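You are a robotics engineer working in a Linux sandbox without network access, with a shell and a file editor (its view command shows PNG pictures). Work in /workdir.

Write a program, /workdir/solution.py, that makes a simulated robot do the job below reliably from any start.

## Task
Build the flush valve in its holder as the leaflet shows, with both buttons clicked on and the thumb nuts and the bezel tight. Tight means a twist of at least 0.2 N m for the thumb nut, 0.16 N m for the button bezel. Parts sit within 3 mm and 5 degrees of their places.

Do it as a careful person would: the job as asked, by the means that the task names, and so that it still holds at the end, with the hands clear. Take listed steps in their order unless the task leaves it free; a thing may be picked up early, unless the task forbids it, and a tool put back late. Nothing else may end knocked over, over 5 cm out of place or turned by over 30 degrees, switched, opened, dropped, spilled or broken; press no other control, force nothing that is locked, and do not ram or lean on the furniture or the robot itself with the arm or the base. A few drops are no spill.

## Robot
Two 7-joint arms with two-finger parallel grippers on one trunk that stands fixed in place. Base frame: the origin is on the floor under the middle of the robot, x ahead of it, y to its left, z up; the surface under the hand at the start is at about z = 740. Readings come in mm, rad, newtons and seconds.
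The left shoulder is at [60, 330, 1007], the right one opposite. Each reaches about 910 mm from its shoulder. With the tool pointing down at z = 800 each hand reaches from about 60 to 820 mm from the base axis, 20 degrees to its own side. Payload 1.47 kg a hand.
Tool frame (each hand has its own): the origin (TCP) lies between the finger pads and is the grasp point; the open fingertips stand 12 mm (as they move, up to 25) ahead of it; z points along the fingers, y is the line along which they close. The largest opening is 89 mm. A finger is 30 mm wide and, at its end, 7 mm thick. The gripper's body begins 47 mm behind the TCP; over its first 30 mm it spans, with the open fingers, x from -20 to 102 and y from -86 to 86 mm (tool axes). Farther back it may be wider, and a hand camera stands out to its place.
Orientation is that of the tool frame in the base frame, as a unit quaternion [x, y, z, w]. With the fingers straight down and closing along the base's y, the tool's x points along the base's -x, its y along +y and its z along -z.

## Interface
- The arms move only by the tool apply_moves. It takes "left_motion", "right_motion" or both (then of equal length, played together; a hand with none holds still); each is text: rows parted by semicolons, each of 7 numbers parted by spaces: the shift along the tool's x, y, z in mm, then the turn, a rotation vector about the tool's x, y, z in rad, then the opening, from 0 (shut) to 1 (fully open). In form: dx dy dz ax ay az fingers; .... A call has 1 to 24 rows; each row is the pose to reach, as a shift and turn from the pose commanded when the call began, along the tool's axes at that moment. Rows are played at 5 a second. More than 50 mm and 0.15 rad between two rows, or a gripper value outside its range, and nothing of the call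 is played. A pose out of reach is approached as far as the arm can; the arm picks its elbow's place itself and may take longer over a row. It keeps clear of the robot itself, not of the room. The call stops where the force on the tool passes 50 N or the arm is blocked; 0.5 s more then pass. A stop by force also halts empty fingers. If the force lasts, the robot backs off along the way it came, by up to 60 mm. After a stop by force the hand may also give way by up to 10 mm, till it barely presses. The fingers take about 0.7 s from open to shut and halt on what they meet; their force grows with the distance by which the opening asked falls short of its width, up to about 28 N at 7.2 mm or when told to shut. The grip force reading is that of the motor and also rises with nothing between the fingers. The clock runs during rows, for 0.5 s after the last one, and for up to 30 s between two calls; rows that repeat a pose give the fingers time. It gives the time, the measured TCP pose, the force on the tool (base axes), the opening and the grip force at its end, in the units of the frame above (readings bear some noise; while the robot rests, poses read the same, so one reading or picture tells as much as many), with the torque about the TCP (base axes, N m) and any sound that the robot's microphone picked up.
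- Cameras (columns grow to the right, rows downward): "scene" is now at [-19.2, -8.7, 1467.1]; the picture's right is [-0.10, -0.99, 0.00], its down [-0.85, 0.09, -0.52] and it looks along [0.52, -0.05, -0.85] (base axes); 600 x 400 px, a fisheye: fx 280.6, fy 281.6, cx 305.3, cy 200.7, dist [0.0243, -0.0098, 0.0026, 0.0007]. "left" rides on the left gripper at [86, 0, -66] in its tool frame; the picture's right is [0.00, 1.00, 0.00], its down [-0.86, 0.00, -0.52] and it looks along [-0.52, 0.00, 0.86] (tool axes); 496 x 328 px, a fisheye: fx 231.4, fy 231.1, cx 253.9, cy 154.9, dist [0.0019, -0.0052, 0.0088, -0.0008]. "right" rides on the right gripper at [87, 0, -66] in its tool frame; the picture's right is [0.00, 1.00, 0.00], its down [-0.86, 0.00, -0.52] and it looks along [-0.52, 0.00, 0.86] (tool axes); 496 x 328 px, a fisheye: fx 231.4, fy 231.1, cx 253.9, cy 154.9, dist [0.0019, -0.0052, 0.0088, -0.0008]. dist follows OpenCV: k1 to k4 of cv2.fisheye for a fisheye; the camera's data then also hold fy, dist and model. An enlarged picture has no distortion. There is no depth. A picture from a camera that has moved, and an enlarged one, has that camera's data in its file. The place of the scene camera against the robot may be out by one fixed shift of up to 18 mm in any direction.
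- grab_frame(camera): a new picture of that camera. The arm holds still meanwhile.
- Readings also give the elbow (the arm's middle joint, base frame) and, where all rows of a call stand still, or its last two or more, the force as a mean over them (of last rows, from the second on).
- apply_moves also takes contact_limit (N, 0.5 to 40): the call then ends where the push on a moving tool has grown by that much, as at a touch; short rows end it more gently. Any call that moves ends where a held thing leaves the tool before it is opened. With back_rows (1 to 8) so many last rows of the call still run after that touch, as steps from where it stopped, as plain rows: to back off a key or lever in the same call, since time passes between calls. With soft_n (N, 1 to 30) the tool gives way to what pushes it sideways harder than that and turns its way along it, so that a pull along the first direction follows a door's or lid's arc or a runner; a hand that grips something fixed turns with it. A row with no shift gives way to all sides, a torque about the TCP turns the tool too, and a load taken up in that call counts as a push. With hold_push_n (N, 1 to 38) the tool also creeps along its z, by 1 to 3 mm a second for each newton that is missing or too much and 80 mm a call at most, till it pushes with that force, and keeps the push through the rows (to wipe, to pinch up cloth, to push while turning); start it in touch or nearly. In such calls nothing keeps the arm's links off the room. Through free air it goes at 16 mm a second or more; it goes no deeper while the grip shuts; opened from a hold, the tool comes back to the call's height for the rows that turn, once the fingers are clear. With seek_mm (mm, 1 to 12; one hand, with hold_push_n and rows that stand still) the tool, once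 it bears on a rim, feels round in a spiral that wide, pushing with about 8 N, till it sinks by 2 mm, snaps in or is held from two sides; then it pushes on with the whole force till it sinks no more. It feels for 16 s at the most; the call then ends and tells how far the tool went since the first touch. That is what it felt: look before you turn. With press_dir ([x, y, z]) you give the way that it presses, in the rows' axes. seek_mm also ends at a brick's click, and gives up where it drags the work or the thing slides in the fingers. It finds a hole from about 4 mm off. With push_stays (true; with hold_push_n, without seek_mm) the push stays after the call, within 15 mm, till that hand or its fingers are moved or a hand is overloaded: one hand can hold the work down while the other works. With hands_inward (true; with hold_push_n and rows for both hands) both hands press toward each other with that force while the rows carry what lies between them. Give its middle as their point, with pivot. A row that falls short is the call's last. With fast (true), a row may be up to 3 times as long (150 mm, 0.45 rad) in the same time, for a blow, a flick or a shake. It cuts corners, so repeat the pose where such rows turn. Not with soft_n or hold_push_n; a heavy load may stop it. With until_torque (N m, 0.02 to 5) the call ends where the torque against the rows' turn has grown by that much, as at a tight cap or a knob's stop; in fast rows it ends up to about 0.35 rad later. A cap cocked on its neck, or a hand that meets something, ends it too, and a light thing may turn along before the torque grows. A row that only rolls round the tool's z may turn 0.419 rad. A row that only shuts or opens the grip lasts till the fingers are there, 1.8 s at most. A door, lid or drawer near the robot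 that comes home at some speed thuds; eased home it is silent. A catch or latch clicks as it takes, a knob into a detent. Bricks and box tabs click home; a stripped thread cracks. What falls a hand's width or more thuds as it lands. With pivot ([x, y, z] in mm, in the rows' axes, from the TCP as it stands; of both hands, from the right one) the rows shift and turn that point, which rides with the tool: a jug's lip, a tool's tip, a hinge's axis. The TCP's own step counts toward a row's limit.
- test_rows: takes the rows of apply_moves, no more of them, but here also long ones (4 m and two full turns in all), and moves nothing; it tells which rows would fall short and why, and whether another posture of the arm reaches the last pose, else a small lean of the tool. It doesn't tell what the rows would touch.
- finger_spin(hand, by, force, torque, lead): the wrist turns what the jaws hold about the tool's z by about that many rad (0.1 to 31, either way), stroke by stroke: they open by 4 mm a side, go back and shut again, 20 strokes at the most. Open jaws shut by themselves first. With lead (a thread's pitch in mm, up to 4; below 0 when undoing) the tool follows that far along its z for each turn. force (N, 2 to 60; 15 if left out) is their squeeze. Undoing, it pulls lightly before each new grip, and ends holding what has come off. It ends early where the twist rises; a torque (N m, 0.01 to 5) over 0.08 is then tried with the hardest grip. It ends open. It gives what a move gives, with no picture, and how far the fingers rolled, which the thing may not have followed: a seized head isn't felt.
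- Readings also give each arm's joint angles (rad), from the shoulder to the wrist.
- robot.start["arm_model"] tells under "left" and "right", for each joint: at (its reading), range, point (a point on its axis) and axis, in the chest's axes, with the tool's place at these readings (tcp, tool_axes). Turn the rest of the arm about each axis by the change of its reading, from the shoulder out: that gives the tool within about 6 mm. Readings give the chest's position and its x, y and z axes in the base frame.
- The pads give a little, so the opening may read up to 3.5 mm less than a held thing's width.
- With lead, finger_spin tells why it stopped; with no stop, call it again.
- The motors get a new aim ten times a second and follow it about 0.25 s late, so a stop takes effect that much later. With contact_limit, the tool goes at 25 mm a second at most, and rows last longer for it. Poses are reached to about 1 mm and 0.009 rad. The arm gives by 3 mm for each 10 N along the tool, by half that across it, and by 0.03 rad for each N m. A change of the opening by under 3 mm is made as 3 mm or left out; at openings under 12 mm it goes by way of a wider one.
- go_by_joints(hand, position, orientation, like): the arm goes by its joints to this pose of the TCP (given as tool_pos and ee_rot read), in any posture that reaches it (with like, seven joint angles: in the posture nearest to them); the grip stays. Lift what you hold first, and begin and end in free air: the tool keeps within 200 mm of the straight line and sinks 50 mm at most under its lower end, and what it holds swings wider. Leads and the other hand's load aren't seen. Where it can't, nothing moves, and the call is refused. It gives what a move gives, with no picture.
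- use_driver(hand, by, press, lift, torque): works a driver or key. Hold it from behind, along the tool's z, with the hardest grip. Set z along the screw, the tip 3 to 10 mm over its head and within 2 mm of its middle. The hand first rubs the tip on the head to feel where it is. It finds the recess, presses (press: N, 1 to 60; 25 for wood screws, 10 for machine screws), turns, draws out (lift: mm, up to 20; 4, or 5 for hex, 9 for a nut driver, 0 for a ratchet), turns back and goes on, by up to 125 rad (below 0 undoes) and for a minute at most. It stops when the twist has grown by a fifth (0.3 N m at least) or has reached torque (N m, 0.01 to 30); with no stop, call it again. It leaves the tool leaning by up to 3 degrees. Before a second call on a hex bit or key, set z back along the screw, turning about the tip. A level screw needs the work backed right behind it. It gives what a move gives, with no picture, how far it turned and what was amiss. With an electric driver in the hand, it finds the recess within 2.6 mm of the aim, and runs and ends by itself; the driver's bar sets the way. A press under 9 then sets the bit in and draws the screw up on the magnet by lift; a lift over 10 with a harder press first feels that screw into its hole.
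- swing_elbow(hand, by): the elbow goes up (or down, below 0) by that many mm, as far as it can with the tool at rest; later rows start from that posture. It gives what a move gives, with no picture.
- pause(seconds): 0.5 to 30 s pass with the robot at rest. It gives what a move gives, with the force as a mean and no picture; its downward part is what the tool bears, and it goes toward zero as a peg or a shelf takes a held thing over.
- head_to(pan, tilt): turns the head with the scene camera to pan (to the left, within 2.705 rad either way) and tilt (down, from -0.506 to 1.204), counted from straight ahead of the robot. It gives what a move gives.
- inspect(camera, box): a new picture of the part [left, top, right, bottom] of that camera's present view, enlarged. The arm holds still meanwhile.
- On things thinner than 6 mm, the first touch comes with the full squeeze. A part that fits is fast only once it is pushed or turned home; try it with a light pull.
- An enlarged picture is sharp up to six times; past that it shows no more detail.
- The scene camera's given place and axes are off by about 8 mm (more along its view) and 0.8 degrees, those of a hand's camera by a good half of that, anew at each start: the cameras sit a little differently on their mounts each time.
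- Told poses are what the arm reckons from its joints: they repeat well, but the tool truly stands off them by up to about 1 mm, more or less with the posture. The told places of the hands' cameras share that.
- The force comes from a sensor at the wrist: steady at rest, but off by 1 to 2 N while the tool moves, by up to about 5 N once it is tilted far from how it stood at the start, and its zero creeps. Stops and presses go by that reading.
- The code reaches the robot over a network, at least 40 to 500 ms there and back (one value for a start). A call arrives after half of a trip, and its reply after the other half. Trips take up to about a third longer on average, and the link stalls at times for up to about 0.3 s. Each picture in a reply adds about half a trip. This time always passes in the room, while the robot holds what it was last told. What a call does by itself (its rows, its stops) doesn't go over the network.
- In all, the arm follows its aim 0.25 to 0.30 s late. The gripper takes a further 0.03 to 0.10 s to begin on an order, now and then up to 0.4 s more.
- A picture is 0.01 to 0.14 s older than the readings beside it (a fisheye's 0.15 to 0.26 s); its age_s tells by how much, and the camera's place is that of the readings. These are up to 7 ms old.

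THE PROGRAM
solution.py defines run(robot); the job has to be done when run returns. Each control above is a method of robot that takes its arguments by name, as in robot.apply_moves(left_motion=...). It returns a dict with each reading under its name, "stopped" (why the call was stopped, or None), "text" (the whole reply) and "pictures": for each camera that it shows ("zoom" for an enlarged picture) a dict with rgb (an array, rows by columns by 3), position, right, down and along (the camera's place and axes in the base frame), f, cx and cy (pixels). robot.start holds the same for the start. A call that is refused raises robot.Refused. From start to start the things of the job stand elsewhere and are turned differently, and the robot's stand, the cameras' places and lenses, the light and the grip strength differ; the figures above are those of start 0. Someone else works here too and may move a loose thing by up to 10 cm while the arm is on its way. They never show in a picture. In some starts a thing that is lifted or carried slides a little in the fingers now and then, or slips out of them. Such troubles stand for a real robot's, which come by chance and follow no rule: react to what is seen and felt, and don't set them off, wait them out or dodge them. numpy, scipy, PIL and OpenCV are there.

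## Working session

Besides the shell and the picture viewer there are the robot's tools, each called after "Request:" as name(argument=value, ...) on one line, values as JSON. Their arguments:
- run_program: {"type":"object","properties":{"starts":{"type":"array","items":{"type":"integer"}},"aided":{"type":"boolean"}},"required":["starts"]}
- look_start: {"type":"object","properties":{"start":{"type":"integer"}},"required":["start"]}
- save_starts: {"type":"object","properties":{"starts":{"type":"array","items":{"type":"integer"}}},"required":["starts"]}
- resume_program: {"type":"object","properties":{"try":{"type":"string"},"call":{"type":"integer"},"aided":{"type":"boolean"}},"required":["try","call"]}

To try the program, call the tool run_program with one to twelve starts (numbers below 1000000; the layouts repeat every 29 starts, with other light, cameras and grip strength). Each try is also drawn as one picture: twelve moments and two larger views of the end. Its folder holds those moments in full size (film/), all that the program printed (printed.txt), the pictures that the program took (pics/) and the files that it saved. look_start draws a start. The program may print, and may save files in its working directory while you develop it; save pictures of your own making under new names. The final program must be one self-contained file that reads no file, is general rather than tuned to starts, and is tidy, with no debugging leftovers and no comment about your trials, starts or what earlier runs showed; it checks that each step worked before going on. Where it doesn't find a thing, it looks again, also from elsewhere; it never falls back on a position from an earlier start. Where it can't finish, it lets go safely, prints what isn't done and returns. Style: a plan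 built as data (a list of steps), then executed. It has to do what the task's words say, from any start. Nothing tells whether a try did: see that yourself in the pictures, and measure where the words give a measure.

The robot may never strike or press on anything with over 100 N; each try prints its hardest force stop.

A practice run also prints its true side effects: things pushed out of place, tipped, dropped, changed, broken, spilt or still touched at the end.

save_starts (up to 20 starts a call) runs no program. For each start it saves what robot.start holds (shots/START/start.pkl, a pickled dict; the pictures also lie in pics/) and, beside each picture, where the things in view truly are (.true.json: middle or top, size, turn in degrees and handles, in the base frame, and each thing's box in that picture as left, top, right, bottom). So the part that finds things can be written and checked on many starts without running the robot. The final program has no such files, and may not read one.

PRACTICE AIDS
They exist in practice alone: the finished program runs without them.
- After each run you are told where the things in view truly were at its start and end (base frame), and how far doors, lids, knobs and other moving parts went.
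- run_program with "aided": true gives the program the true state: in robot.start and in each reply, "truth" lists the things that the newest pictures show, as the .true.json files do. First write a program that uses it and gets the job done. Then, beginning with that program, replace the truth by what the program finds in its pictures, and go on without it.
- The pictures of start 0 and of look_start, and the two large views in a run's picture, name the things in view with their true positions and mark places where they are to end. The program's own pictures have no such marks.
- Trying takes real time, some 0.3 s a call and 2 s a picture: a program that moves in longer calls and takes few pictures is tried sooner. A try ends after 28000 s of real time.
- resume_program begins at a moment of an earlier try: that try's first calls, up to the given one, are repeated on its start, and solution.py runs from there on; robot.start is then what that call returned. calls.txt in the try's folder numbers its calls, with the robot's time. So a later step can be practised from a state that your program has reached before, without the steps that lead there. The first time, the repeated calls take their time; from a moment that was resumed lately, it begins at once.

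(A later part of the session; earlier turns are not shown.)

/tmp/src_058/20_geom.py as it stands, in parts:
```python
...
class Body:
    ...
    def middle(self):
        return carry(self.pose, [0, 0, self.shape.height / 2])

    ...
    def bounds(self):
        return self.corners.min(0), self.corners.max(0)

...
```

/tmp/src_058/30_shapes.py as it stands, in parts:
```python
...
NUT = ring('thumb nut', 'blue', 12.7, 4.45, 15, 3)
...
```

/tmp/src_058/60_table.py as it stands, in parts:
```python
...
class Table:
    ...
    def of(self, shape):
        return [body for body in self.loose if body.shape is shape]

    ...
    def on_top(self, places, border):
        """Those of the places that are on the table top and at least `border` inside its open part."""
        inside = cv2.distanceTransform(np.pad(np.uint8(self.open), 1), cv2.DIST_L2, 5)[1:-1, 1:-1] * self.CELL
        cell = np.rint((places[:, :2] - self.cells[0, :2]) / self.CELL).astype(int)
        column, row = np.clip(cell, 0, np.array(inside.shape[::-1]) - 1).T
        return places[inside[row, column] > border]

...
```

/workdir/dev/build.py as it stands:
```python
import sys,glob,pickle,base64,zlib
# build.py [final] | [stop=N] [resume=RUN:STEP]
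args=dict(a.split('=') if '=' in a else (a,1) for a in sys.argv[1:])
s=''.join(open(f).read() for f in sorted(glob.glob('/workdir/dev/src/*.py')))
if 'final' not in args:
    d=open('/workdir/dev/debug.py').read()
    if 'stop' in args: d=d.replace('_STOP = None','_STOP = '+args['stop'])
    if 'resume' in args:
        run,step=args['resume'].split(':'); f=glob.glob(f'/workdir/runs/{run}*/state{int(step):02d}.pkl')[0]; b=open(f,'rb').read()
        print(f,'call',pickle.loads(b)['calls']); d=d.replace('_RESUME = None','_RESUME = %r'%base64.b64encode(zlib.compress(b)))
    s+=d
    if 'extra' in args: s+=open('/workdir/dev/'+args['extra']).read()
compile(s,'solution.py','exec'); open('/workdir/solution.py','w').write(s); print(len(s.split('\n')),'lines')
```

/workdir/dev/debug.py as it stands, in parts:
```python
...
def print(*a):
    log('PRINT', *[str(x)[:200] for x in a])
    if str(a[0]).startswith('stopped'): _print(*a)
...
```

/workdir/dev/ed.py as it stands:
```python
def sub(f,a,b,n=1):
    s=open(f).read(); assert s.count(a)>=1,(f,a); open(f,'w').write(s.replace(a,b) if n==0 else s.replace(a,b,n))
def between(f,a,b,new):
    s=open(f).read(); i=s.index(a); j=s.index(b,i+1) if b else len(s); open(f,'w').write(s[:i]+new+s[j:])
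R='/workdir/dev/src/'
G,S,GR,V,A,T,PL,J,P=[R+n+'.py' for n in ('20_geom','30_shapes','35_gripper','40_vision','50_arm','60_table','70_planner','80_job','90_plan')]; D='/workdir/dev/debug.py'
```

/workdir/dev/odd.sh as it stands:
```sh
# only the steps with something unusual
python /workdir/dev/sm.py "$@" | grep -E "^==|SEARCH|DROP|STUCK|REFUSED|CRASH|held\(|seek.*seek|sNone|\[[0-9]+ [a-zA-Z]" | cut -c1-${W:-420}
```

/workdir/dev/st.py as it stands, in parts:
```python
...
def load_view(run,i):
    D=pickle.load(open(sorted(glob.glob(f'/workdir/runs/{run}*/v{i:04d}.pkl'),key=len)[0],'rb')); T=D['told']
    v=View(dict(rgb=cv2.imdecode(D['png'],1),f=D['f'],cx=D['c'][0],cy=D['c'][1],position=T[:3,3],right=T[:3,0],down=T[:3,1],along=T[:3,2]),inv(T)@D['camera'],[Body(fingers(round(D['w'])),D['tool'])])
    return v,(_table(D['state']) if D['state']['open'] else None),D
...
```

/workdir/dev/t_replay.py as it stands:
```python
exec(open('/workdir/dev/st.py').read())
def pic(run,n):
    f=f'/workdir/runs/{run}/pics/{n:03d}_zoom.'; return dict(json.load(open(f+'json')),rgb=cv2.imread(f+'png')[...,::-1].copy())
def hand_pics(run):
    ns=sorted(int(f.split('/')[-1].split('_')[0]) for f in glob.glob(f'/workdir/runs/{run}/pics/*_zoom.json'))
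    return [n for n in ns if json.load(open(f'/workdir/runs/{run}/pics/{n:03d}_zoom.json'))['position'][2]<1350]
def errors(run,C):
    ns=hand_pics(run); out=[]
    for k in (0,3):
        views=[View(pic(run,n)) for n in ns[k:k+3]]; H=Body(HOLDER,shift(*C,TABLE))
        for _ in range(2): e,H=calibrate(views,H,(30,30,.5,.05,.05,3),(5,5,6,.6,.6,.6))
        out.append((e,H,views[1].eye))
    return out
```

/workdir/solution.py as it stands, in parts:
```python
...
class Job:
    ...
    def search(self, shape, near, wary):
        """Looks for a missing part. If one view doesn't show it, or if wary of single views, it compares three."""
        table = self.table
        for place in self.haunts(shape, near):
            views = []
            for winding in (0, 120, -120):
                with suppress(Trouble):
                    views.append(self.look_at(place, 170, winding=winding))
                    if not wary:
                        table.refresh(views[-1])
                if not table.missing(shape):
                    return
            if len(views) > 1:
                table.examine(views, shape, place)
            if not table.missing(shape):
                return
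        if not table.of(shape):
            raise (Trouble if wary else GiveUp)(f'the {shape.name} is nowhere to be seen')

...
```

Request:
run_program(starts=[2042,2050,2903,2906,2909,2912,2916,2919,2920,2922,2925,2927], aided=true)

```text
start 2042: the simulator could not run this start; take another

start 2050: the program ran to its end; ended at 1414 s after 757 calls; force stops 0; side effects: none; picture: runs/059_start2050/film.png
truly, at the start (base frame, mm): valve seal middle [699.0, 467.0, 748.0], turned -10.0 degrees; overflow tube middle [833.0, 194.0, 789.0], turned 52.0 degrees; large float middle [595.0, 424.0, 753.0], turned 43.0 degrees; float collar middle [548.0, 209.0, 747.0], turned 154.0 degrees; small float middle [861.0, 423.0, 751.0], turned -139.0 degrees; float collar middle [696.0, 293.0, 747.0], turned -163.0 degrees; column spacer middle [556.0, -134.0, 790.0], turned 121.0 degrees; push rod middle [665.0, -116.0, 763.0], turned -90.0 degrees; column spacer middle [727.0, -71.0, 790.0], turned -3.0 degrees; push rod middle [665.0, -164.0, 763.0], turned -90.0 degrees; valve bridge middle [554.0, -9.0, 755.0], turned 65.0 degrees; thumb nut middle [777.0, 71.0, 747.0], turned 173.0 degrees; thumb nut middle [751.0, -266.0, 747.0], turned -90.0 degrees; small flush button middle [551.0, -255.0, 749.0], turned 42.0 degrees; large flush button middle [763.0, -153.0, 752.0], turned -61.0 degrees; button bezel middle [632.0, -290.0, 756.0], turned -123.0 degrees
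truly, at the end (base frame, mm): valve seal middle [696.0, 151.0, 790.0], turned -37.0 degrees; overflow tube middle [696.0, 150.0, 835.0], turned 51.0 degrees; large float middle [696.0, 150.0, 805.0], turned 7.0 degrees; float collar middle [697.0, 151.0, 863.0], turned 151.0 degrees; small float middle [697.0, 150.0, 844.0], turned -152.0 degrees; float collar middle [697.0, 150.0, 826.0], turned -148.0 degrees; column spacer middle [696.0, 78.0, 826.0], turned 134.0 degrees; push rod middle [665.0, -116.0, 763.0], turned -90.0 degrees; column spacer middle [695.0, 212.0, 826.0], turned 12.0 degrees; push rod middle [665.0, -164.0, 763.0], turned -90.0 degrees; valve bridge middle [695.0, 145.0, 891.0], turned -90.0 degrees; thumb nut middle [696.0, 212.0, 892.0], turned -57.0 degrees; small flush button middle [551.0, -255.0, 749.0], turned 42.0 degrees; large flush button middle [763.0, -153.0, 752.0], turned -61.0 degrees; button bezel middle [632.0, -290.0, 756.0], turned -123.0 degrees
stopped: the thumb nut is nowhere to be seen

start 2903: the simulator could not run this start; take another

start 2906: the simulator could not run this start; take another

start 2909: the simulator could not run this start; take another

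start 2912: the simulator could not run this start; take another

start 2916: the simulator could not run this start; take another

start 2919: the simulator could not run this start; take another

start 2920: the simulator could not run this start; take another

start 2922: the simulator could not run this start; take another

start 2925: the simulator could not run this start; take another

start 2927: the simulator could not run this start; take another
```

```bash
cd /workdir; grep -n "survey\|holder" runs/059_start2050/log.txt | cut -c1-260 | head -8; cat > /tmp/b.py <<'E'
exec(open('/workdir/dev/t_replay.py').read())
r='059_start2050'; last=None
for f in sorted(glob.glob(f'/workdir/runs/{r}/v*.pkl')):
    n=int(f[-8:-4]); v,tb,D=load_view(r,n)
    if tb is None: continue
    s=([t['centre'] for t in D['truth'] if t['name']=='thumb nut'],[(b.middle.round(-1).tolist()) for b in tb.of(NUT)])
    if s!=last: print(n,s)
    last=s
v,tb,D=load_view(r,n)
print('on top',tb.on_top(np.array([[777,71,740.]]),15),[ (int(c.bounds[0][1]),int(c.bounds[0][0])) for c in tb.clutter])
E
python /tmp/b.py | cut -c1-420 | head -40; ls runs/059_start2050/*survey*; python - <<'E'
import cv2,glob,numpy as np
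F=sorted(glob.glob('/workdir/runs/059_start2050/*survey*'))
cv2.imwrite('/tmp/t.png',np.hstack([cv2.imread(f)[100:700,560:1220] for f in F[:2]]))
E
```

```text
1:   1     1 STEP 0 find the holder and the parts real 1
2:  42    73 holder [694.8 144.  740. ] [-0. -0.] [array([ 5.5, -2.8,  1.2,  0.1,  0.2, -0. ]), array([ 4.4, -1.3,  0. ,  0.2,  0.4,  0.4])] [ -3.1  -3.5 -13.5   0.5   0.5   0.6]
4:  42    73 survey [] missing []
5:  42    73 PRINT done: find the holder and the parts
6:  43    90 STEP 1 make room about the holder real 160
15:  62   150 PRINT make room about the holder: the thumb nut has slipped out of the fingers
16:  63   151 PRINT done: make room about the holder
150: 388   584 survey clues [array([1114.6, -156.9]), array([1110., -160.])]
17 ([[777.0, 71.0, 747.0], [751.0, -266.0, 747.0]], [])
48 ([[777.0, 71.0, 747.0], [751.0, -266.0, 747.0]], [[780.0, 70.0, 750.0], [750.0, -270.0, 750.0]])
53 ([[777.0, 71.0, 747.0], [751.0, -266.0, 747.0]], [[750.0, -270.0, 750.0]])
68 ([[1115.0, -156.0, 753.0], [751.0, -266.0, 747.0]], [[750.0, -270.0, 750.0]])
546 ([[1115.0, -156.0, 753.0], [751.0, -266.0, 747.0]], [])
559 ([[1115.0, -156.0, 753.0], [693.0, 211.0, 945.0]], [])
563 ([[1115.0, -156.0, 753.0], [694.0, 211.0, 911.0]], [])
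570 ([[1115.0, -156.0, 753.0], [695.0, 212.0, 900.0]], [])
593 ([[1115.0, -156.0, 753.0], [696.0, 212.0, 892.0]], [])
on top [[777.  71. 740.]] [(-650, 805), (-600, 805), (-550, 995), (-450, 1075), (-400, 1065), (-350, 1065), (150, 965), (200, 965), (250, 965), (300, 965), (350, 965), (400, 965), (450, 965), (500, 965), (550, 965), (600, 1025)]
runs/059_start2050/d0042_survey.jpg
runs/059_start2050/d0388_survey.jpg
runs/059_start2050/d0603_survey.jpg
```

View /tmp/t.png

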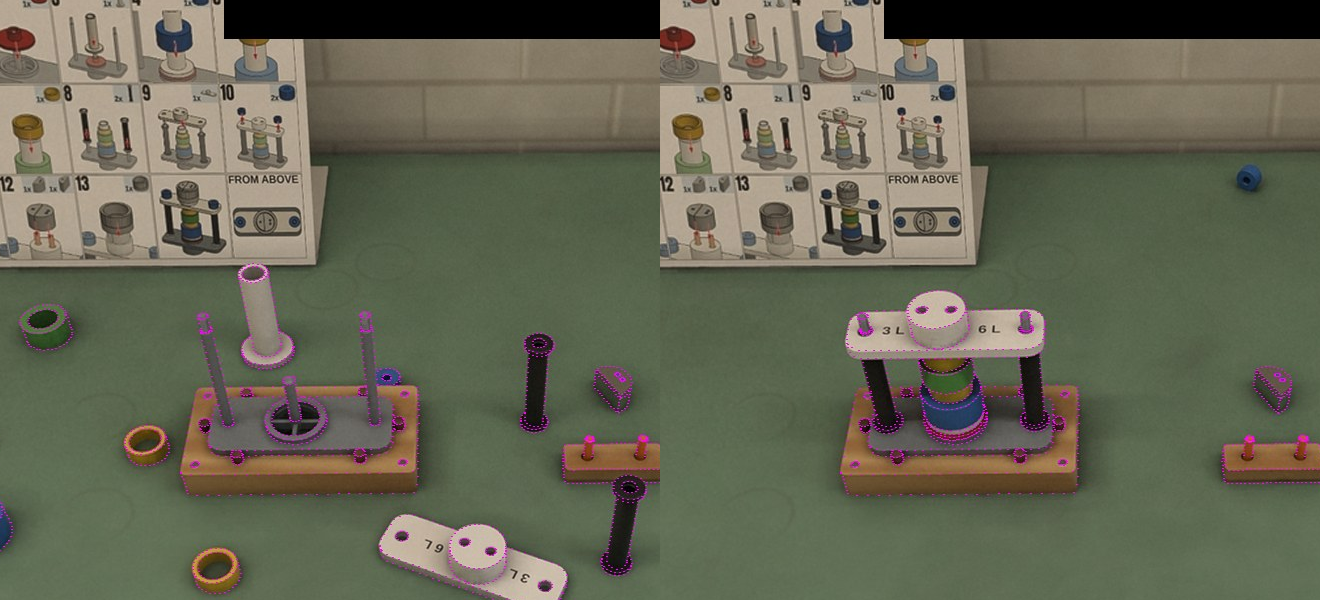

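```bash
cd /workdir; W=330 bash dev/odd.sh 059; grep -il "passed\|passes\|overload" runs/05*/log.txt runs/04*/log.txt | head; grep -ih "passed\|passes\|overload" runs/05*/log.txt runs/04*/log.txt | cut -c1-260 | head -8
```

```text
== 059_start2042
2@44: L0 held(70 r0.87 d3) seek ok s0.3/.95
8@270: L0 [302 PRINT load r0.85 t0 z45.6 .0 t1 z787.0] ok s-0.7/.89
== 059_start2050
1@43: L15> thud [62 the thumb nut has slipped out of the fingers]
11@379: SEARCH(379) [401 PRINT examine none [694.8 144.  820. ]] [414 PRINT examine none [584.8 144.  740. ]] [427 PRINT examine none [824.8 144.  740. ]] [440 PRINT examine none [584.8 374.  740. ]] [453 PRINT examine none [824.8 374.  740. ]] [467 PRINT examine none [584.8 -86.  740. ]] [481 PRINT examine none [824.8 -86.  740
13@594: SEARCH(594) [616 PRINT examine none [694.8 144.  820. ]] [629 PRINT examine none [584.8 144.  740. ]] [642 PRINT examine none [824.8 144.  740. ]] [655 PRINT examine none [584.8 374.  740. ]] [668 PRINT examine none [824.8 374.  740. ]] [682 PRINT examine none [584.8 -86.  740. ]] [696 PRINT examine none [824.8 -86.  740
== 059_start2903
17@547: R30> held(573 r1.00 d4) L0 ok s0.1/.00
== 059_start2906
2@41: L0 thud [64 the valve seal has slipped out of the fingers] sNone/.00 SEARCH(74) L0 seek ok s-0.3/.98
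7@266: L0 thud [285 the float collar has slipped out of the fingers] sNone/.00 SEARCH(294) L15 ok s0.9/.80
8@341: L15 [374 PRINT load r0.90 t0 z44.6 .0 t1 z787.0] ok s-0.3/.89
9@379: R0 [412 PRINT load r0.78 t0 z44.5 .0 t1 z787.0] ok s-1.9/.87
== 059_start2909
6@210: L15 seek seek STUCK(245) seek ok s1.3/.96
== 059_start2912
2@42: L0 held(65 r0.91 d4) seek ok s-0.8/.92
8@273: L0 [306 PRINT load r0.81 t1 z45.4 .0 t1 z787.0] ok s-0.4/.85
9@311: R0 thud, thud [331 the column spacer has slipped out of the fingers] sNone/.00 SEARCH(339) R15> L45> L15 ok s-1.3/.86
== 059_start2916
9@303: R0 [334 PRINT load r0.86 t1 z45.3 .0 t1 z787.0] ok s-1.2/.89
17@560: L15> held(583 r0.96 d4) L0 ok s-2.9/.91
== 059_start2919
7@232: L0 seek seek STUCK(267) held(270 r0.91 d4) seek ok s1.1/.89
== 059_start2920
== 059_start2922
1@41: R50> held(67 r1.00 d4)
8@284: R15 [322 PRINT load r0.84 t0 z44.8 .0 t1 z787.0] ok s-0.9/.95
9@327: R0 [359 PRINT load r0.82 t0 z45.2 .0 t1 z787.0] ok s-0.6/.89
== 059_start2925
8@286: L0 [319 PRINT load r0.83 t0 z45.4 .0 t1 z787.0] ok s-0.9/.86
9@324: R15 [359 PRINT load r0.86 t0 z45.6 .0 t1 z787.0] ok s-0.4/.86
10@364: L0 [374 the valve bridge does not lie as it seemed to] SEARCH(375) L15 ok s0.4/.92
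== 059_start2927
9@301: R0 [333 PRINT load r0.86 t0 z45.3 .0 t1 z787.0] ok s-0.5/.86
runs/044_start8/log.txt
runs/046_start16/log.txt
  71   131     apply_moves {'hold_push_n': 36, 'seek_mm': 3, 'press_dir': [0.007929286364227218, 0.014038736513713762, 0.9998700116989467]} | [594.8, 150.9, 811.4] F [-1.1, 0.3, 1.6] w 18.3 stopped in row 3 (left hand): the force on the tool passed its limit a
 622  1030     apply_moves {'hold_push_n': 36, 'seek_mm': 3, 'press_dir': [-0.019791892889990663, -0.02547245438086784, 0.99947958210443]} | [595.6, 100.0, 811.5] F [-1.7, 0.6, 1.8] w 20.0 stopped in row 3 (right hand): the force on the tool passed its limit a
```

```bash
cd /workdir; python - <<'E'
exec(open('/workdir/dev/ed.py').read())
sub(J,"is nowhere to be seen')","is nowhere to be found within reach')")
E
python dev/build.py final && awk 'length>120' solution.py | wc -l; diff solution.py /tmp/solution_058.py; grep -c "truth\|open(\|development" solution.py; cp solution.py /tmp/solution_060.py; rm -rf /tmp/src_060; cp -r dev/src /tmp/src_060
```

```text
2349 lines
0
517c517
<     'chrome': ((0.07, 0.6), (-0.6, 0.9), (-1.3, 2.0)),
---
>     'chrome': ((0.07, 0.6), (-0.4, 0.9), (-1.3, 2.0)),
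1148c1148
<             batch = poses[max(first - 1, 0):first + 22]
---
>             batch = poses[first:first + 22]
1853c1853
<             raise (Trouble if wary else GiveUp)(f'the {shape.name} is nowhere to be found within reach')
---
>             raise (Trouble if wary else GiveUp)(f'the {shape.name} is nowhere to be seen')
1942,1943d1941
<                 if seen and seen.rating > CLEAR:
<                     self.table.loose.append(seen)
0
```

Request:
run_program(starts=[4353,4356,4359,4362,4366,4369,4370,4372,4375,4377], aided=false)

```text
start 4353: the program ran to its end; ended at 1510 s after 817 calls; force stops 0; side effects: none; picture: runs/060_start4353/film.png
truly, at the start (base frame, mm): valve seal middle [428.0, 431.0, 748.0], turned 40.0 degrees; overflow tube middle [660.0, 176.0, 789.0], turned 142.0 degrees; large float middle [561.0, 539.0, 753.0], turned 163.0 degrees; float collar middle [423.0, 113.0, 747.0], turned 140.0 degrees; small float middle [602.0, 428.0, 751.0], turned 108.0 degrees; float collar middle [627.0, 265.0, 747.0], turned -5.0 degrees; column spacer middle [795.0, -112.0, 790.0], turned -12.0 degrees; push rod middle [515.0, -116.0, 763.0], turned -90.0 degrees; column spacer middle [690.0, 64.0, 790.0], turned 80.0 degrees; push rod middle [515.0, -164.0, 763.0], turned -90.0 degrees; valve bridge middle [430.0, 258.0, 755.0], turned -90.0 degrees; thumb nut middle [735.0, -255.0, 747.0], turned 47.0 degrees; thumb nut middle [365.0, 204.0, 747.0], turned -45.0 degrees; small flush button middle [396.0, -81.0, 749.0], turned 152.0 degrees; large flush button middle [587.0, -2.0, 752.0], turned 21.0 degrees; button bezel middle [509.0, -245.0, 756.0], turned -175.0 degrees
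truly, at the end (base frame, mm): valve seal middle [544.0, 149.0, 790.0], turned -5.0 degrees; overflow tube middle [545.0, 149.0, 835.0], turned 141.0 degrees; large float middle [545.0, 148.0, 805.0], turned 116.0 degrees; float collar middle [544.0, 148.0, 826.0], turned 144.0 degrees; small float middle [545.0, 148.0, 844.0], turned 79.0 degrees; float collar middle [545.0, 148.0, 863.0], turned -13.0 degrees; column spacer middle [546.0, 78.0, 826.0], turned 19.0 degrees; push rod middle [545.0, 161.0, 907.0], turned -70.0 degrees; column spacer middle [544.0, 211.0, 826.0], turned 104.0 degrees; push rod middle [545.0, 137.0, 907.0], turned -106.0 degrees; valve bridge middle [545.0, 144.0, 891.0], turned -89.0 degrees; thumb nut middle [546.0, 77.0, 892.0], turned 65.0 degrees; thumb nut middle [544.0, 211.0, 892.0], turned -72.0 degrees; small flush button middle [544.0, 161.0, 919.0], turned -89.0 degrees; large flush button middle [545.0, 140.0, 919.0], turned -90.0 degrees; button bezel middle [545.0, 149.0, 912.0], turned -144.0 degrees
done: find the holder and the parts
done: make room about the holder
done: push the seal onto its seat
done: put the overflow tube on the seal
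done: put the large float on the tube
done: put the first collar on the tube
done: put the small float on the tube
done: put the second collar on the tube
done: put a spacer on its column
done: put a spacer on its column
done: put the bridge on the columns
done: put a thumb nut on its column
done: tighten the thumb nut
done: put a thumb nut on its column
done: tighten the thumb nut
done: put a push rod into the bridge
done: put a push rod into the bridge
put the large button on its rod: the large flush button has slipped out of the fingers
done: put the large button on its rod
done: click the button on
done: put the small button on its rod
done: click the button on
done: put the bezel over the buttons
done: tighten the bezel
done: let go and take the hands clear

start 4356: the program ran to its end; ended at 1506 s after 745 calls; force stops 0; side effects: none; picture: runs/060_start4356/film.png
truly, at the start (base frame, mm): valve seal middle [632.0, 218.0, 748.0], turned 67.0 degrees; overflow tube middle [444.0, 387.0, 789.0], turned -170.0 degrees; large float middle [493.0, 215.0, 753.0], turned -59.0 degrees; float collar middle [739.0, 278.0, 747.0], turned 124.0 degrees; small float middle [569.0, 367.0, 751.0], turned 34.0 degrees; float collar middle [645.0, 134.0, 747.0], turned 14.0 degrees; column spacer middle [447.0, -196.0, 790.0], turned 149.0 degrees; push rod middle [565.0, -266.0, 763.0], turned -90.0 degrees; column spacer middle [726.0, -11.0, 790.0], turned -48.0 degrees; push rod middle [565.0, -314.0, 763.0], turned -90.0 degrees; valve bridge middle [467.0, -75.0, 755.0], turned -119.0 degrees; thumb nut middle [471.0, -269.0, 747.0], turned 5.0 degrees; thumb nut middle [669.0, -265.0, 747.0], turned 39.0 degrees; small flush button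 middle [611.0, -275.0, 749.0], turned 46.0 degrees; large flush button middle [717.0, -90.0, 752.0], turned 104.0 degrees; button bezel middle [594.0, -159.0, 756.0], turned 89.0 degrees
truly, at the end (base frame, mm): valve seal middle [595.0, 0.0, 790.0], turned 34.0 degrees; overflow tube middle [595.0, 0.0, 835.0], turned 145.0 degrees; large float middle [595.0, 0.0, 805.0], turned -73.0 degrees; float collar middle [595.0, -1.0, 862.0], turned 111.0 degrees; small float middle [595.0, -1.0, 844.0], turned 6.0 degrees; float collar middle [595.0, 0.0, 825.0], turned 47.0 degrees; column spacer middle [596.0, -72.0, 826.0], turned 166.0 degrees; push rod middle [595.0, 12.0, 907.0], turned -58.0 degrees; column spacer middle [594.0, 62.0, 826.0], turned -43.0 degrees; push rod middle [595.0, -12.0, 907.0], turned -29.0 degrees; valve bridge middle [595.0, -5.0, 891.0], turned -89.0 degrees; thumb nut middle [596.0, -72.0, 892.0], turned 7.0 degrees; thumb nut middle [594.0, 62.0, 892.0], turned 57.0 degrees; small flush button middle [595.0, 13.0, 919.0], turned -90.0 degrees; large flush button middle [595.0, -9.0, 919.0], turned -89.0 degrees; button bezel middle [595.0, 0.0, 912.0], turned 165.0 degrees
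done: find the holder and the parts
done: make room about the holder
done: push the seal onto its seat
done: put the overflow tube on the seal
done: put the large float on the tube
done: put the first collar on the tube
done: put the small float on the tube
done: put the second collar on the tube
done: put a spacer on its column
done: put a spacer on its column
done: put the bridge on the columns
done: put a thumb nut on its column
done: tighten the thumb nut
done: put a thumb nut on its column
done: tighten the thumb nut
done: put a push rod into the bridge
done: put a push rod into the bridge
done: put the large button on its rod
done: click the button on
done: put the small button on its rod
done: click the button on
done: put the bezel over the buttons
done: tighten the bezel
done: let go and take the hands clear

start 4359: the program ran to its end; ended at 1741 s after 805 calls; force stops 0; side effects: none; picture: runs/060_start4359/film.png
truly, at the start (base frame, mm): valve seal middle [648.0, 303.0, 748.0], turned -4.0 degrees; overflow tube middle [761.0, 305.0, 789.0], turned 140.0 degrees; large float middle [554.0, 406.0, 753.0], turned 100.0 degrees; float collar middle [779.0, 152.0, 747.0], turned 134.0 degrees; small float middle [796.0, 396.0, 751.0], turned 87.0 degrees; float collar middle [726.0, 580.0, 747.0], turned -104.0 degrees; column spacer middle [731.0, -125.0, 790.0], turned -145.0 degrees; push rod middle [665.0, -116.0, 763.0], turned -90.0 degrees; column spacer middle [697.0, -21.0, 790.0], turned 12.0 degrees; push rod middle [665.0, -164.0, 763.0], turned -90.0 degrees; valve bridge middle [554.0, 96.0, 755.0], turned -169.0 degrees; thumb nut middle [555.0, -8.0, 747.0], turned -14.0 degrees; thumb nut middle [572.0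, 232.0, 747.0], turned -98.0 degrees; small flush button middle [871.0, -78.0, 749.0], turned -169.0 degrees; large flush button middle [569.0, -140.0, 752.0], turned -82.0 degrees; button bezel middle [720.0, -286.0, 756.0], turned 88.0 degrees
truly, at the end (base frame, mm): valve seal middle [695.0, 150.0, 790.0], turned -22.0 degrees; overflow tube middle [696.0, 150.0, 835.0], turned 125.0 degrees; large float middle [696.0, 149.0, 805.0], turned 72.0 degrees; float collar middle [696.0, 150.0, 825.0], turned 122.0 degrees; small float middle [696.0, 150.0, 844.0], turned 42.0 degrees; float collar middle [695.0, 150.0, 862.0], turned -133.0 degrees; column spacer middle [695.0, 78.0, 826.0], turned -131.0 degrees; push rod middle [694.0, 162.0, 907.0], turned -74.0 degrees; column spacer middle [694.0, 211.0, 826.0], turned 28.0 degrees; push rod middle [695.0, 138.0, 907.0], turned -115.0 degrees; valve bridge middle [695.0, 145.0, 891.0], turned -90.0 degrees; thumb nut middle [696.0, 78.0, 892.0], turned -11.0 degrees; thumb nut middle [694.0, 212.0, 892.0], turned -109.0 degrees; small flush button middle [695.0, 162.0, 919.0], turned -89.0 degrees; large flush button middle [695.0, 140.0, 919.0], turned -89.0 degrees; button bezel middle [695.0, 150.0, 912.0], turned 119.0 degrees
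done: find the holder and the parts
done: make room about the holder
done: push the seal onto its seat
done: put the overflow tube on the seal
done: put the large float on the tube
done: put the first collar on the tube
done: put the small float on the tube
done: put the second collar on the tube
done: put a spacer on its column
done: put a spacer on its column
done: put the bridge on the columns
done: put a thumb nut on its column
done: tighten the thumb nut
done: put a thumb nut on its column
done: tighten the thumb nut
done: put a push rod into the bridge
done: put a push rod into the bridge
done: put the large button on its rod
done: click the button on
done: put the small button on its rod
done: click the button on
done: put the bezel over the buttons
done: tighten the bezel
done: let go and take the hands clear

start 4362: the program ran to its end; ended at 1591 s after 802 calls; force stops 0; side effects: none; picture: runs/060_start4362/film.png
truly, at the start (base frame, mm): valve seal middle [566.0, 153.0, 748.0], turned -26.0 degrees; overflow tube middle [776.0, 29.0, 789.0], turned -155.0 degrees; large float middle [655.0, 246.0, 753.0], turned 114.0 degrees; float collar middle [458.0, 152.0, 747.0], turned 168.0 degrees; small float middle [475.0, 235.0, 751.0], turned 122.0 degrees; float collar middle [618.0, 324.0, 747.0], turned 142.0 degrees; column spacer middle [512.0, -244.0, 790.0], turned 153.0 degrees; push rod middle [565.0, -266.0, 763.0], turned -90.0 degrees; column spacer middle [560.0, -136.0, 790.0], turned -114.0 degrees; valve bridge middle [434.0, 11.0, 755.0], turned 106.0 degrees; thumb nut middle [430.0, -117.0, 747.0], turned -71.0 degrees; thumb nut middle [616.0, -230.0, 747.0], turned 161.0 degrees; small flush button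 middle [411.0, -298.0, 749.0], turned 86.0 degrees; large flush button middle [839.0, -301.0, 752.0], turned 178.0 degrees; button bezel middle [762.0, -270.0, 756.0], turned -78.0 degrees; valve base middle [595.0, -5.0, 822.0], turned -90.0 degrees
truly, at the end (base frame, mm): valve seal middle [594.0, -1.0, 790.0], turned -41.0 degrees; overflow tube middle [595.0, -1.0, 835.0], turned -138.0 degrees; large float middle [594.0, 0.0, 805.0], turned 103.0 degrees; float collar middle [594.0, 0.0, 825.0], turned 160.0 degrees; small float middle [594.0, 0.0, 844.0], turned 109.0 degrees; float collar middle [594.0, -1.0, 862.0], turned 117.0 degrees; column spacer middle [595.0, -73.0, 826.0], turned 168.0 degrees; push rod middle [594.0, 11.0, 907.0], turned -59.0 degrees; column spacer middle [594.0, 62.0, 826.0], turned -90.0 degrees; valve bridge middle [595.0, -6.0, 891.0], turned -89.0 degrees; thumb nut middle [594.0, 61.0, 892.0], turned -80.0 degrees; thumb nut middle [596.0, -73.0, 892.0], turned 162.0 degrees; small flush button middle [594.0, 12.0, 919.0], turned -88.0 degrees; large flush button middle [595.0, -10.0, 919.0], turned -89.0 degrees; button bezel middle [594.0, -1.0, 912.0], turned -47.0 degrees
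done: find the holder and the parts
done: make room about the holder
done: push the seal onto its seat
done: put the overflow tube on the seal
put the large float on the tube: the large float does not lie as it seemed to
done: put the large float on the tube
done: put the first collar on the tube
done: put the small float on the tube
done: put the second collar on the tube
done: put a spacer on its column
done: put a spacer on its column
done: put the bridge on the columns
done: put a thumb nut on its column
done: tighten the thumb nut
done: put a thumb nut on its column
done: tighten the thumb nut
done: put a push rod into the bridge
done: put a push rod into the bridge
done: put the large button on its rod
done: click the button on
done: put the small button on its rod
done: click the button on
done: put the bezel over the buttons
done: tighten the bezel
done: let go and take the hands clear

start 4366: the program ran to its end; ended at 1660 s after 799 calls; force stops 0; side effects: none; picture: runs/060_start4366/film.png
truly, at the start (base frame, mm): valve seal middle [435.0, 488.0, 748.0], turned 29.0 degrees; overflow tube middle [550.0, 478.0, 789.0], turned 57.0 degrees; large float middle [518.0, 371.0, 753.0], turned -29.0 degrees; float collar middle [656.0, 299.0, 747.0], turned -102.0 degrees; small float middle [557.0, 271.0, 751.0], turned -105.0 degrees; float collar middle [670.0, 90.0, 747.0], turned -1.0 degrees; column spacer middle [595.0, -271.0, 790.0], turned -97.0 degrees; push rod middle [565.0, -166.0, 763.0], turned -90.0 degrees; column spacer middle [674.0, -68.0, 790.0], turned -96.0 degrees; push rod middle [565.0, -214.0, 763.0], turned -90.0 degrees; valve bridge middle [470.0, -67.0, 755.0], turned 166.0 degrees; thumb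 nut middle [745.0, -106.0, 747.0], turned -103.0 degrees; thumb nut middle [610.0, -52.0, 747.0], turned 35.0 degrees; small flush button middle [431.0, -151.0, 749.0], turned 173.0 degrees; large flush button middle [481.0, -265.0, 752.0], turned -92.0 degrees; button bezel middle [809.0, 1.0, 756.0], turned -24.0 degrees
truly, at the end (base frame, mm): valve seal middle [594.0, 99.0, 790.0], turned -26.0 degrees; overflow tube middle [595.0, 100.0, 835.0], turned 14.0 degrees; large float middle [594.0, 100.0, 805.0], turned -58.0 degrees; float collar middle [595.0, 100.0, 863.0], turned -99.0 degrees; small float middle [595.0, 100.0, 844.0], turned -118.0 degrees; float collar middle [595.0, 100.0, 826.0], turned -30.0 degrees; column spacer middle [595.0, 28.0, 826.0], turned -68.0 degrees; push rod middle [594.0, 112.0, 907.0], turned -74.0 degrees; column spacer middle [594.0, 161.0, 826.0], turned -82.0 degrees; push rod middle [595.0, 88.0, 907.0], turned -87.0 degrees; valve bridge middle [594.0, 94.0, 891.0], turned -89.0 degrees; thumb nut middle [596.0, 28.0, 892.0], turned -99.0 degrees; thumb nut middle [594.0, 162.0, 892.0], turned 23.0 degrees; small flush button middle [594.0, 112.0, 919.0], turned -89.0 degrees; large flush button middle [594.0, 90.0, 919.0], turned -88.0 degrees; button bezel middle [594.0, 99.0, 912.0], turned -7.0 degrees
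done: find the holder and the parts
done: make room about the holder
done: push the seal onto its seat
done: put the overflow tube on the seal
done: put the large float on the tube
done: put the first collar on the tube
done: put the small float on the tube
put the second collar on the tube: the float collar does not lie as it seemed to
done: put the second collar on the tube
done: put a spacer on its column
done: put a spacer on its column
done: put the bridge on the columns
done: put a thumb nut on its column
done: tighten the thumb nut
done: put a thumb nut on its column
done: tighten the thumb nut
done: put a push rod into the bridge
done: put a push rod into the bridge
done: put the large button on its rod
done: click the button on
done: put the small button on its rod
done: click the button on
done: put the bezel over the buttons
done: tighten the bezel
done: let go and take the hands clear

start 4369: the program ran to its end; ended at 1474 s after 740 calls; force stops 0; side effects: none; picture: runs/060_start4369/film.png
truly, at the start (base frame, mm): valve seal middle [446.0, 302.0, 748.0], turned -101.0 degrees; overflow tube middle [730.0, -126.0, 789.0], turned -81.0 degrees; large float middle [533.0, 320.0, 753.0], turned -163.0 degrees; float collar middle [621.0, 108.0, 747.0], turned 124.0 degrees; small float middle [666.0, 188.0, 751.0], turned 123.0 degrees; float collar middle [721.0, 62.0, 747.0], turned 167.0 degrees; column spacer middle [493.0, -163.0, 790.0], turned 56.0 degrees; push rod middle [565.0, -316.0, 763.0], turned -90.0 degrees; column spacer middle [432.0, -143.0, 790.0], turned 163.0 degrees; push rod middle [565.0, -364.0, 763.0], turned -90.0 degrees; valve bridge middle [497.0, 110.0, 755.0], turned 89.0 degrees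; thumb nut middle [682.0, 3.0, 747.0], turned 129.0 degrees; thumb nut middle [665.0, -137.0, 747.0], turned 128.0 degrees; small flush button middle [551.0, -195.0, 749.0], turned 179.0 degrees; large flush button middle [442.0, -452.0, 752.0], turned -17.0 degrees; button bezel middle [677.0, -390.0, 756.0], turned -83.0 degrees
truly, at the end (base frame, mm): valve seal middle [595.0, -49.0, 790.0], turned -129.0 degrees; overflow tube middle [595.0, -50.0, 835.0], turned -64.0 degrees; large float middle [594.0, -50.0, 805.0], turned 167.0 degrees; float collar middle [596.0, -49.0, 826.0], turned 110.0 degrees; small float middle [595.0, -49.0, 844.0], turned 110.0 degrees; float collar middle [595.0, -49.0, 863.0], turned 152.0 degrees; column spacer middle [596.0, -122.0, 826.0], turned 58.0 degrees; push rod middle [595.0, -38.0, 907.0], turned -60.0 degrees; column spacer middle [595.0, 12.0, 826.0], turned -175.0 degrees; push rod middle [596.0, -62.0, 907.0], turned -17.0 degrees; valve bridge middle [595.0, -55.0, 891.0], turned -89.0 degrees; thumb nut middle [594.0, 12.0, 892.0], turned 57.0 degrees; thumb nut middle [596.0, -122.0, 892.0], turned 131.0 degrees; small flush button middle [595.0, -38.0, 919.0], turned -89.0 degrees; large flush button middle [595.0, -59.0, 919.0], turned -90.0 degrees; button bezel middle [595.0, -50.0, 912.0], turned -51.0 degrees
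done: find the holder and the parts
done: make room about the holder
done: push the seal onto its seat
done: put the overflow tube on the seal
done: put the large float on the tube
done: put the first collar on the tube
done: put the small float on the tube
done: put the second collar on the tube
done: put a spacer on its column
done: put a spacer on its column
done: put the bridge on the columns
done: put a thumb nut on its column
done: tighten the thumb nut
done: put a thumb nut on its column
done: tighten the thumb nut
done: put a push rod into the bridge
done: put a push rod into the bridge
done: put the large button on its rod
done: click the button on
done: put the small button on its rod
done: click the button on
done: put the bezel over the buttons
done: tighten the bezel
done: let go and take the hands clear

start 4370: the program ran to its end; ended at 1542 s after 792 calls; force stops 0; side effects: none; picture: runs/060_start4370/film.png
truly, at the start (base frame, mm): valve seal middle [699.0, 467.0, 748.0], turned -10.0 degrees; overflow tube middle [833.0, 194.0, 789.0], turned 52.0 degrees; large float middle [595.0, 424.0, 753.0], turned 43.0 degrees; float collar middle [548.0, 209.0, 747.0], turned 154.0 degrees; small float middle [861.0, 423.0, 751.0], turned -139.0 degrees; float collar middle [696.0, 293.0, 747.0], turned -163.0 degrees; column spacer middle [556.0, -134.0, 790.0], turned 121.0 degrees; push rod middle [665.0, -116.0, 763.0], turned -90.0 degrees; column spacer middle [727.0, -71.0, 790.0], turned -3.0 degrees; push rod middle [665.0, -164.0, 763.0], turned -90.0 degrees; valve bridge middle [554.0, -9.0, 755.0], turned 65.0 degrees; thumb nut middle [777.0, 71.0, 747.0], turned 173.0 degrees; thumb nut middle [751.0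, -266.0, 747.0], turned -90.0 degrees; small flush button middle [551.0, -255.0, 749.0], turned 42.0 degrees; large flush button middle [763.0, -153.0, 752.0], turned -61.0 degrees; button bezel middle [632.0, -290.0, 756.0], turned -123.0 degrees
truly, at the end (base frame, mm): valve seal middle [695.0, 149.0, 790.0], turned -38.0 degrees; overflow tube middle [695.0, 149.0, 835.0], turned 52.0 degrees; large float middle [695.0, 149.0, 805.0], turned 14.0 degrees; float collar middle [695.0, 149.0, 862.0], turned 149.0 degrees; small float middle [695.0, 149.0, 844.0], turned -154.0 degrees; float collar middle [695.0, 149.0, 825.0], turned -148.0 degrees; column spacer middle [695.0, 77.0, 826.0], turned 135.0 degrees; push rod middle [694.0, 161.0, 907.0], turned -61.0 degrees; column spacer middle [695.0, 211.0, 826.0], turned 12.0 degrees; push rod middle [694.0, 137.0, 907.0], turned -124.0 degrees; valve bridge middle [694.0, 144.0, 891.0], turned -89.0 degrees; thumb nut middle [694.0, 211.0, 892.0], turned 148.0 degrees; thumb nut middle [696.0, 77.0, 892.0], turned -71.0 degrees; small flush button middle [694.0, 162.0, 919.0], turned -90.0 degrees; large flush button middle [695.0, 140.0, 919.0], turned -90.0 degrees; button bezel middle [694.0, 149.0, 912.0], turned -105.0 degrees
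done: find the holder and the parts
done: make room about the holder
done: push the seal onto its seat
done: put the overflow tube on the seal
done: put the large float on the tube
done: put the first collar on the tube
done: put the small float on the tube
done: put the second collar on the tube
done: put a spacer on its column
done: put a spacer on its column
done: put the bridge on the columns
done: put a thumb nut on its column
done: tighten the thumb nut
done: put a thumb nut on its column
done: tighten the thumb nut
done: put a push rod into the bridge
done: put a push rod into the bridge
done: put the large button on its rod
done: click the button on
done: put the small button on its rod
done: click the button on
done: put the bezel over the buttons
done: tighten the bezel
done: let go and take the hands clear

start 4372: the program ran to its end; ended at 1491 s after 798 calls; force stops 0; side effects: none; picture: runs/060_start4372/film.png
truly, at the start (base frame, mm): valve seal middle [495.0, 168.0, 748.0], turned -28.0 degrees; overflow tube middle [683.0, 203.0, 789.0], turned 5.0 degrees; large float middle [519.0, 283.0, 753.0], turned 48.0 degrees; float collar middle [706.0, 104.0, 747.0], turned 6.0 degrees; small float middle [808.0, 61.0, 751.0], turned -52.0 degrees; float collar middle [646.0, 339.0, 747.0], turned -119.0 degrees; column spacer middle [672.0, -203.0, 790.0], turned 97.0 degrees; push rod middle [615.0, -316.0, 763.0], turned -90.0 degrees; column spacer middle [724.0, -65.0, 790.0], turned -126.0 degrees; push rod middle [615.0, -364.0, 763.0], turned -90.0 degrees; valve bridge middle [527.0, -107.0, 755.0], turned 101.0 degrees; thumb nut middle [562.0, -273.0, 747.0], turned -161.0 degrees; thumb nut middle [568.0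, 12.0, 747.0], turned -90.0 degrees; small flush button middle [497.0, 89.0, 749.0], turned 144.0 degrees; large flush button middle [927.0, -299.0, 752.0], turned -48.0 degrees; button bezel middle [520.0, -387.0, 756.0], turned 15.0 degrees
truly, at the end (base frame, mm): valve seal middle [645.0, -51.0, 790.0], turned -45.0 degrees; overflow tube middle [645.0, -51.0, 835.0], turned -27.0 degrees; large float middle [644.0, -51.0, 805.0], turned 20.0 degrees; float collar middle [645.0, -51.0, 825.0], turned -10.0 degrees; small float middle [645.0, -51.0, 844.0], turned -50.0 degrees; float collar middle [645.0, -51.0, 862.0], turned -147.0 degrees; column spacer middle [646.0, -123.0, 826.0], turned 115.0 degrees; push rod middle [645.0, -40.0, 907.0], turned -58.0 degrees; column spacer middle [644.0, 11.0, 826.0], turned -92.0 degrees; push rod middle [645.0, -64.0, 907.0], turned -13.0 degrees; valve bridge middle [645.0, -56.0, 891.0], turned -89.0 degrees; thumb nut middle [646.0, -123.0, 892.0], turned -160.0 degrees; thumb nut middle [644.0, 11.0, 892.0], turned -116.0 degrees; small flush button middle [644.0, -39.0, 919.0], turned -90.0 degrees; large flush button middle [645.0, -61.0, 919.0], turned -89.0 degrees; button bezel middle [645.0, -51.0, 912.0], turned 46.0 degrees
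done: find the holder and the parts
done: make room about the holder
done: push the seal onto its seat
done: put the overflow tube on the seal
done: put the large float on the tube
done: put the first collar on the tube
done: put the small float on the tube
done: put the second collar on the tube
done: put a spacer on its column
done: put a spacer on its column
done: put the bridge on the columns
done: put a thumb nut on its column
done: tighten the thumb nut
done: put a thumb nut on its column
done: tighten the thumb nut
done: put a push rod into the bridge
done: put a push rod into the bridge
done: put the large button on its rod
done: click the button on
done: put the small button on its rod
done: click the button on
done: put the bezel over the buttons
done: tighten the bezel
done: let go and take the hands clear

start 4375: the program ran to its end; ended at 1803 s after 852 calls; force stops 0; side effects: none; picture: runs/060_start4375/film.png
truly, at the start (base frame, mm): valve seal middle [521.0, 394.0, 748.0], turned -139.0 degrees; overflow tube middle [552.0, 290.0, 789.0], turned 147.0 degrees; large float middle [755.0, 290.0, 753.0], turned -123.0 degrees; float collar middle [759.0, 459.0, 747.0], turned -137.0 degrees; small float middle [814.0, 7.0, 751.0], turned 130.0 degrees; float collar middle [667.0, 253.0, 747.0], turned -27.0 degrees; column spacer middle [815.0, -190.0, 790.0], turned -72.0 degrees; push rod middle [615.0, -166.0, 763.0], turned -90.0 degrees; column spacer middle [515.0, -102.0, 790.0], turned -35.0 degrees; push rod middle [615.0, -214.0, 763.0], turned -90.0 degrees; valve bridge middle [499.0, 125.0, 755.0], turned -123.0 degrees; thumb nut middle [660.0, -314.0, 747.0], turned -131.0 degrees; thumb nut middle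 [620.0, -34.0, 747.0], turned 159.0 degrees; small flush button middle [684.0, -34.0, 749.0], turned -64.0 degrees; large flush button middle [577.0, -89.0, 752.0], turned 104.0 degrees; button bezel middle [752.0, -326.0, 756.0], turned -14.0 degrees
truly, at the end (base frame, mm): valve seal middle [645.0, 100.0, 790.0], turned -167.0 degrees; overflow tube middle [645.0, 100.0, 835.0], turned 131.0 degrees; large float middle [645.0, 100.0, 805.0], turned -138.0 degrees; float collar middle [645.0, 100.0, 863.0], turned -166.0 degrees; small float middle [645.0, 100.0, 844.0], turned 158.0 degrees; float collar middle [645.0, 100.0, 826.0], turned -54.0 degrees; column spacer middle [646.0, 28.0, 826.0], turned -59.0 degrees; column spacer middle [644.0, 162.0, 826.0], turned -6.0 degrees; push rod middle [645.0, 88.0, 907.0], turned -18.0 degrees; valve bridge middle [645.0, 95.0, 891.0], turned -89.0 degrees; thumb nut middle [646.0, 27.0, 892.0], turned -122.0 degrees; thumb nut middle [644.0, 161.0, 892.0], turned 117.0 degrees; small flush button middle [645.0, 112.0, 919.0], turned -89.0 degrees; large flush button middle [645.0, 91.0, 919.0], turned -90.0 degrees; button bezel middle [645.0, 100.0, 912.0], turned 27.0 degrees
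done: find the holder and the parts
done: make room about the holder
done: push the seal onto its seat
done: put the overflow tube on the seal
done: put the large float on the tube
done: put the first collar on the tube
done: put the small float on the tube
done: put the second collar on the tube
done: put a spacer on its column
done: put a spacer on its column
done: put the bridge on the columns
done: put a thumb nut on its column
done: tighten the thumb nut
put a thumb nut on its column: the thumb nut does not lie as it seemed to
done: put a thumb nut on its column
done: tighten the thumb nut
done: put a push rod into the bridge
done: put a push rod into the bridge
done: put the large button on its rod
done: click the button on
done: put the small button on its rod
done: click the button on
put the bezel over the buttons: the button bezel has slipped out of the fingers
done: put the bezel over the buttons
done: tighten the bezel
done: let go and take the hands clear

start 4377: the program ran to its end; ended at 299 s after 170 calls; force stops 0; side effects: none; picture: runs/060_start4377/film.png
truly, at the start (base frame, mm): valve seal middle [584.0, 503.0, 748.0], turned -63.0 degrees; overflow tube middle [738.0, 154.0, 789.0], turned -77.0 degrees; large float middle [426.0, 191.0, 753.0], turned -125.0 degrees; float collar middle [511.0, 209.0, 747.0], turned 153.0 degrees; small float middle [611.0, 317.0, 751.0], turned -7.0 degrees; float collar middle [465.0, 414.0, 747.0], turned 168.0 degrees; column spacer middle [435.0, -71.0, 790.0], turned 75.0 degrees; push rod middle [565.0, -166.0, 763.0], turned -90.0 degrees; column spacer middle [442.0, -169.0, 790.0], turned -38.0 degrees; push rod middle [565.0, -214.0, 763.0], turned -90.0 degrees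; valve bridge middle [493.0, 47.0, 755.0], turned 105.0 degrees; thumb nut middle [588.0, -38.0, 747.0], turned 138.0 degrees; thumb nut middle [608.0, -383.0, 747.0], turned -105.0 degrees; small flush button middle [651.0, -113.0, 749.0], turned -55.0 degrees; large flush button middle [468.0, -297.0, 752.0], turned 102.0 degrees; button bezel middle [750.0, -17.0, 756.0], turned 112.0 degrees
truly, at the end (base frame, mm): valve seal middle [584.0, 503.0, 748.0], turned -63.0 degrees; overflow tube middle [738.0, 154.0, 789.0], turned -77.0 degrees; large float middle [426.0, 191.0, 753.0], turned -125.0 degrees; float collar middle [511.0, 209.0, 747.0], turned 153.0 degrees; small float middle [611.0, 317.0, 751.0], turned -7.0 degrees; float collar middle [465.0, 414.0, 747.0], turned 168.0 degrees; column spacer middle [435.0, -71.0, 790.0], turned 75.0 degrees; push rod middle [565.0, -166.0, 763.0], turned -90.0 degrees; column spacer middle [442.0, -169.0, 790.0], turned -38.0 degrees; push rod middle [565.0, -214.0, 763.0], turned -90.0 degrees; valve bridge middle [493.0, 47.0, 755.0], turned 105.0 degrees; thumb nut middle [588.0, -38.0, 747.0], turned 138.0 degrees; thumb nut middle [608.0, -383.0, 747.0], turned -105.0 degrees; small flush button middle [651.0, -113.0, 749.0], turned -55.0 degrees; large flush button middle [468.0, -297.0, 752.0], turned 102.0 degrees; button bezel middle [750.0, -17.0, 756.0], turned 112.0 degrees
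find the holder and the parts: the holder does not show where it should
find the holder and the parts: the holder does not show where it should
find the holder and the parts: the holder does not show where it should
find the holder and the parts: the holder does not show where it should
stopped: too much went wrong in trying to find the holder and the parts
not done: find the holder and the parts; make room about the holder; push the seal onto its seat; put the overflow tube on the seal; put the large float on the tube; put the first collar on the tube; put the small float on the tube; put the second collar on the tube; put a spacer on its column; put a spacer on its column; put the bridge on the columns; put a thumb nut on its column; tighten the thumb nut; put a thumb nut on its column; tighten the thumb nut; put a push rod into the bridge; put a push rod into the bridge; put the large button on its rod; click the button on; put the small button on its rod; click the button on; put the bezel over the buttons; tighten the bezel
done: let go and take the hands clear
```

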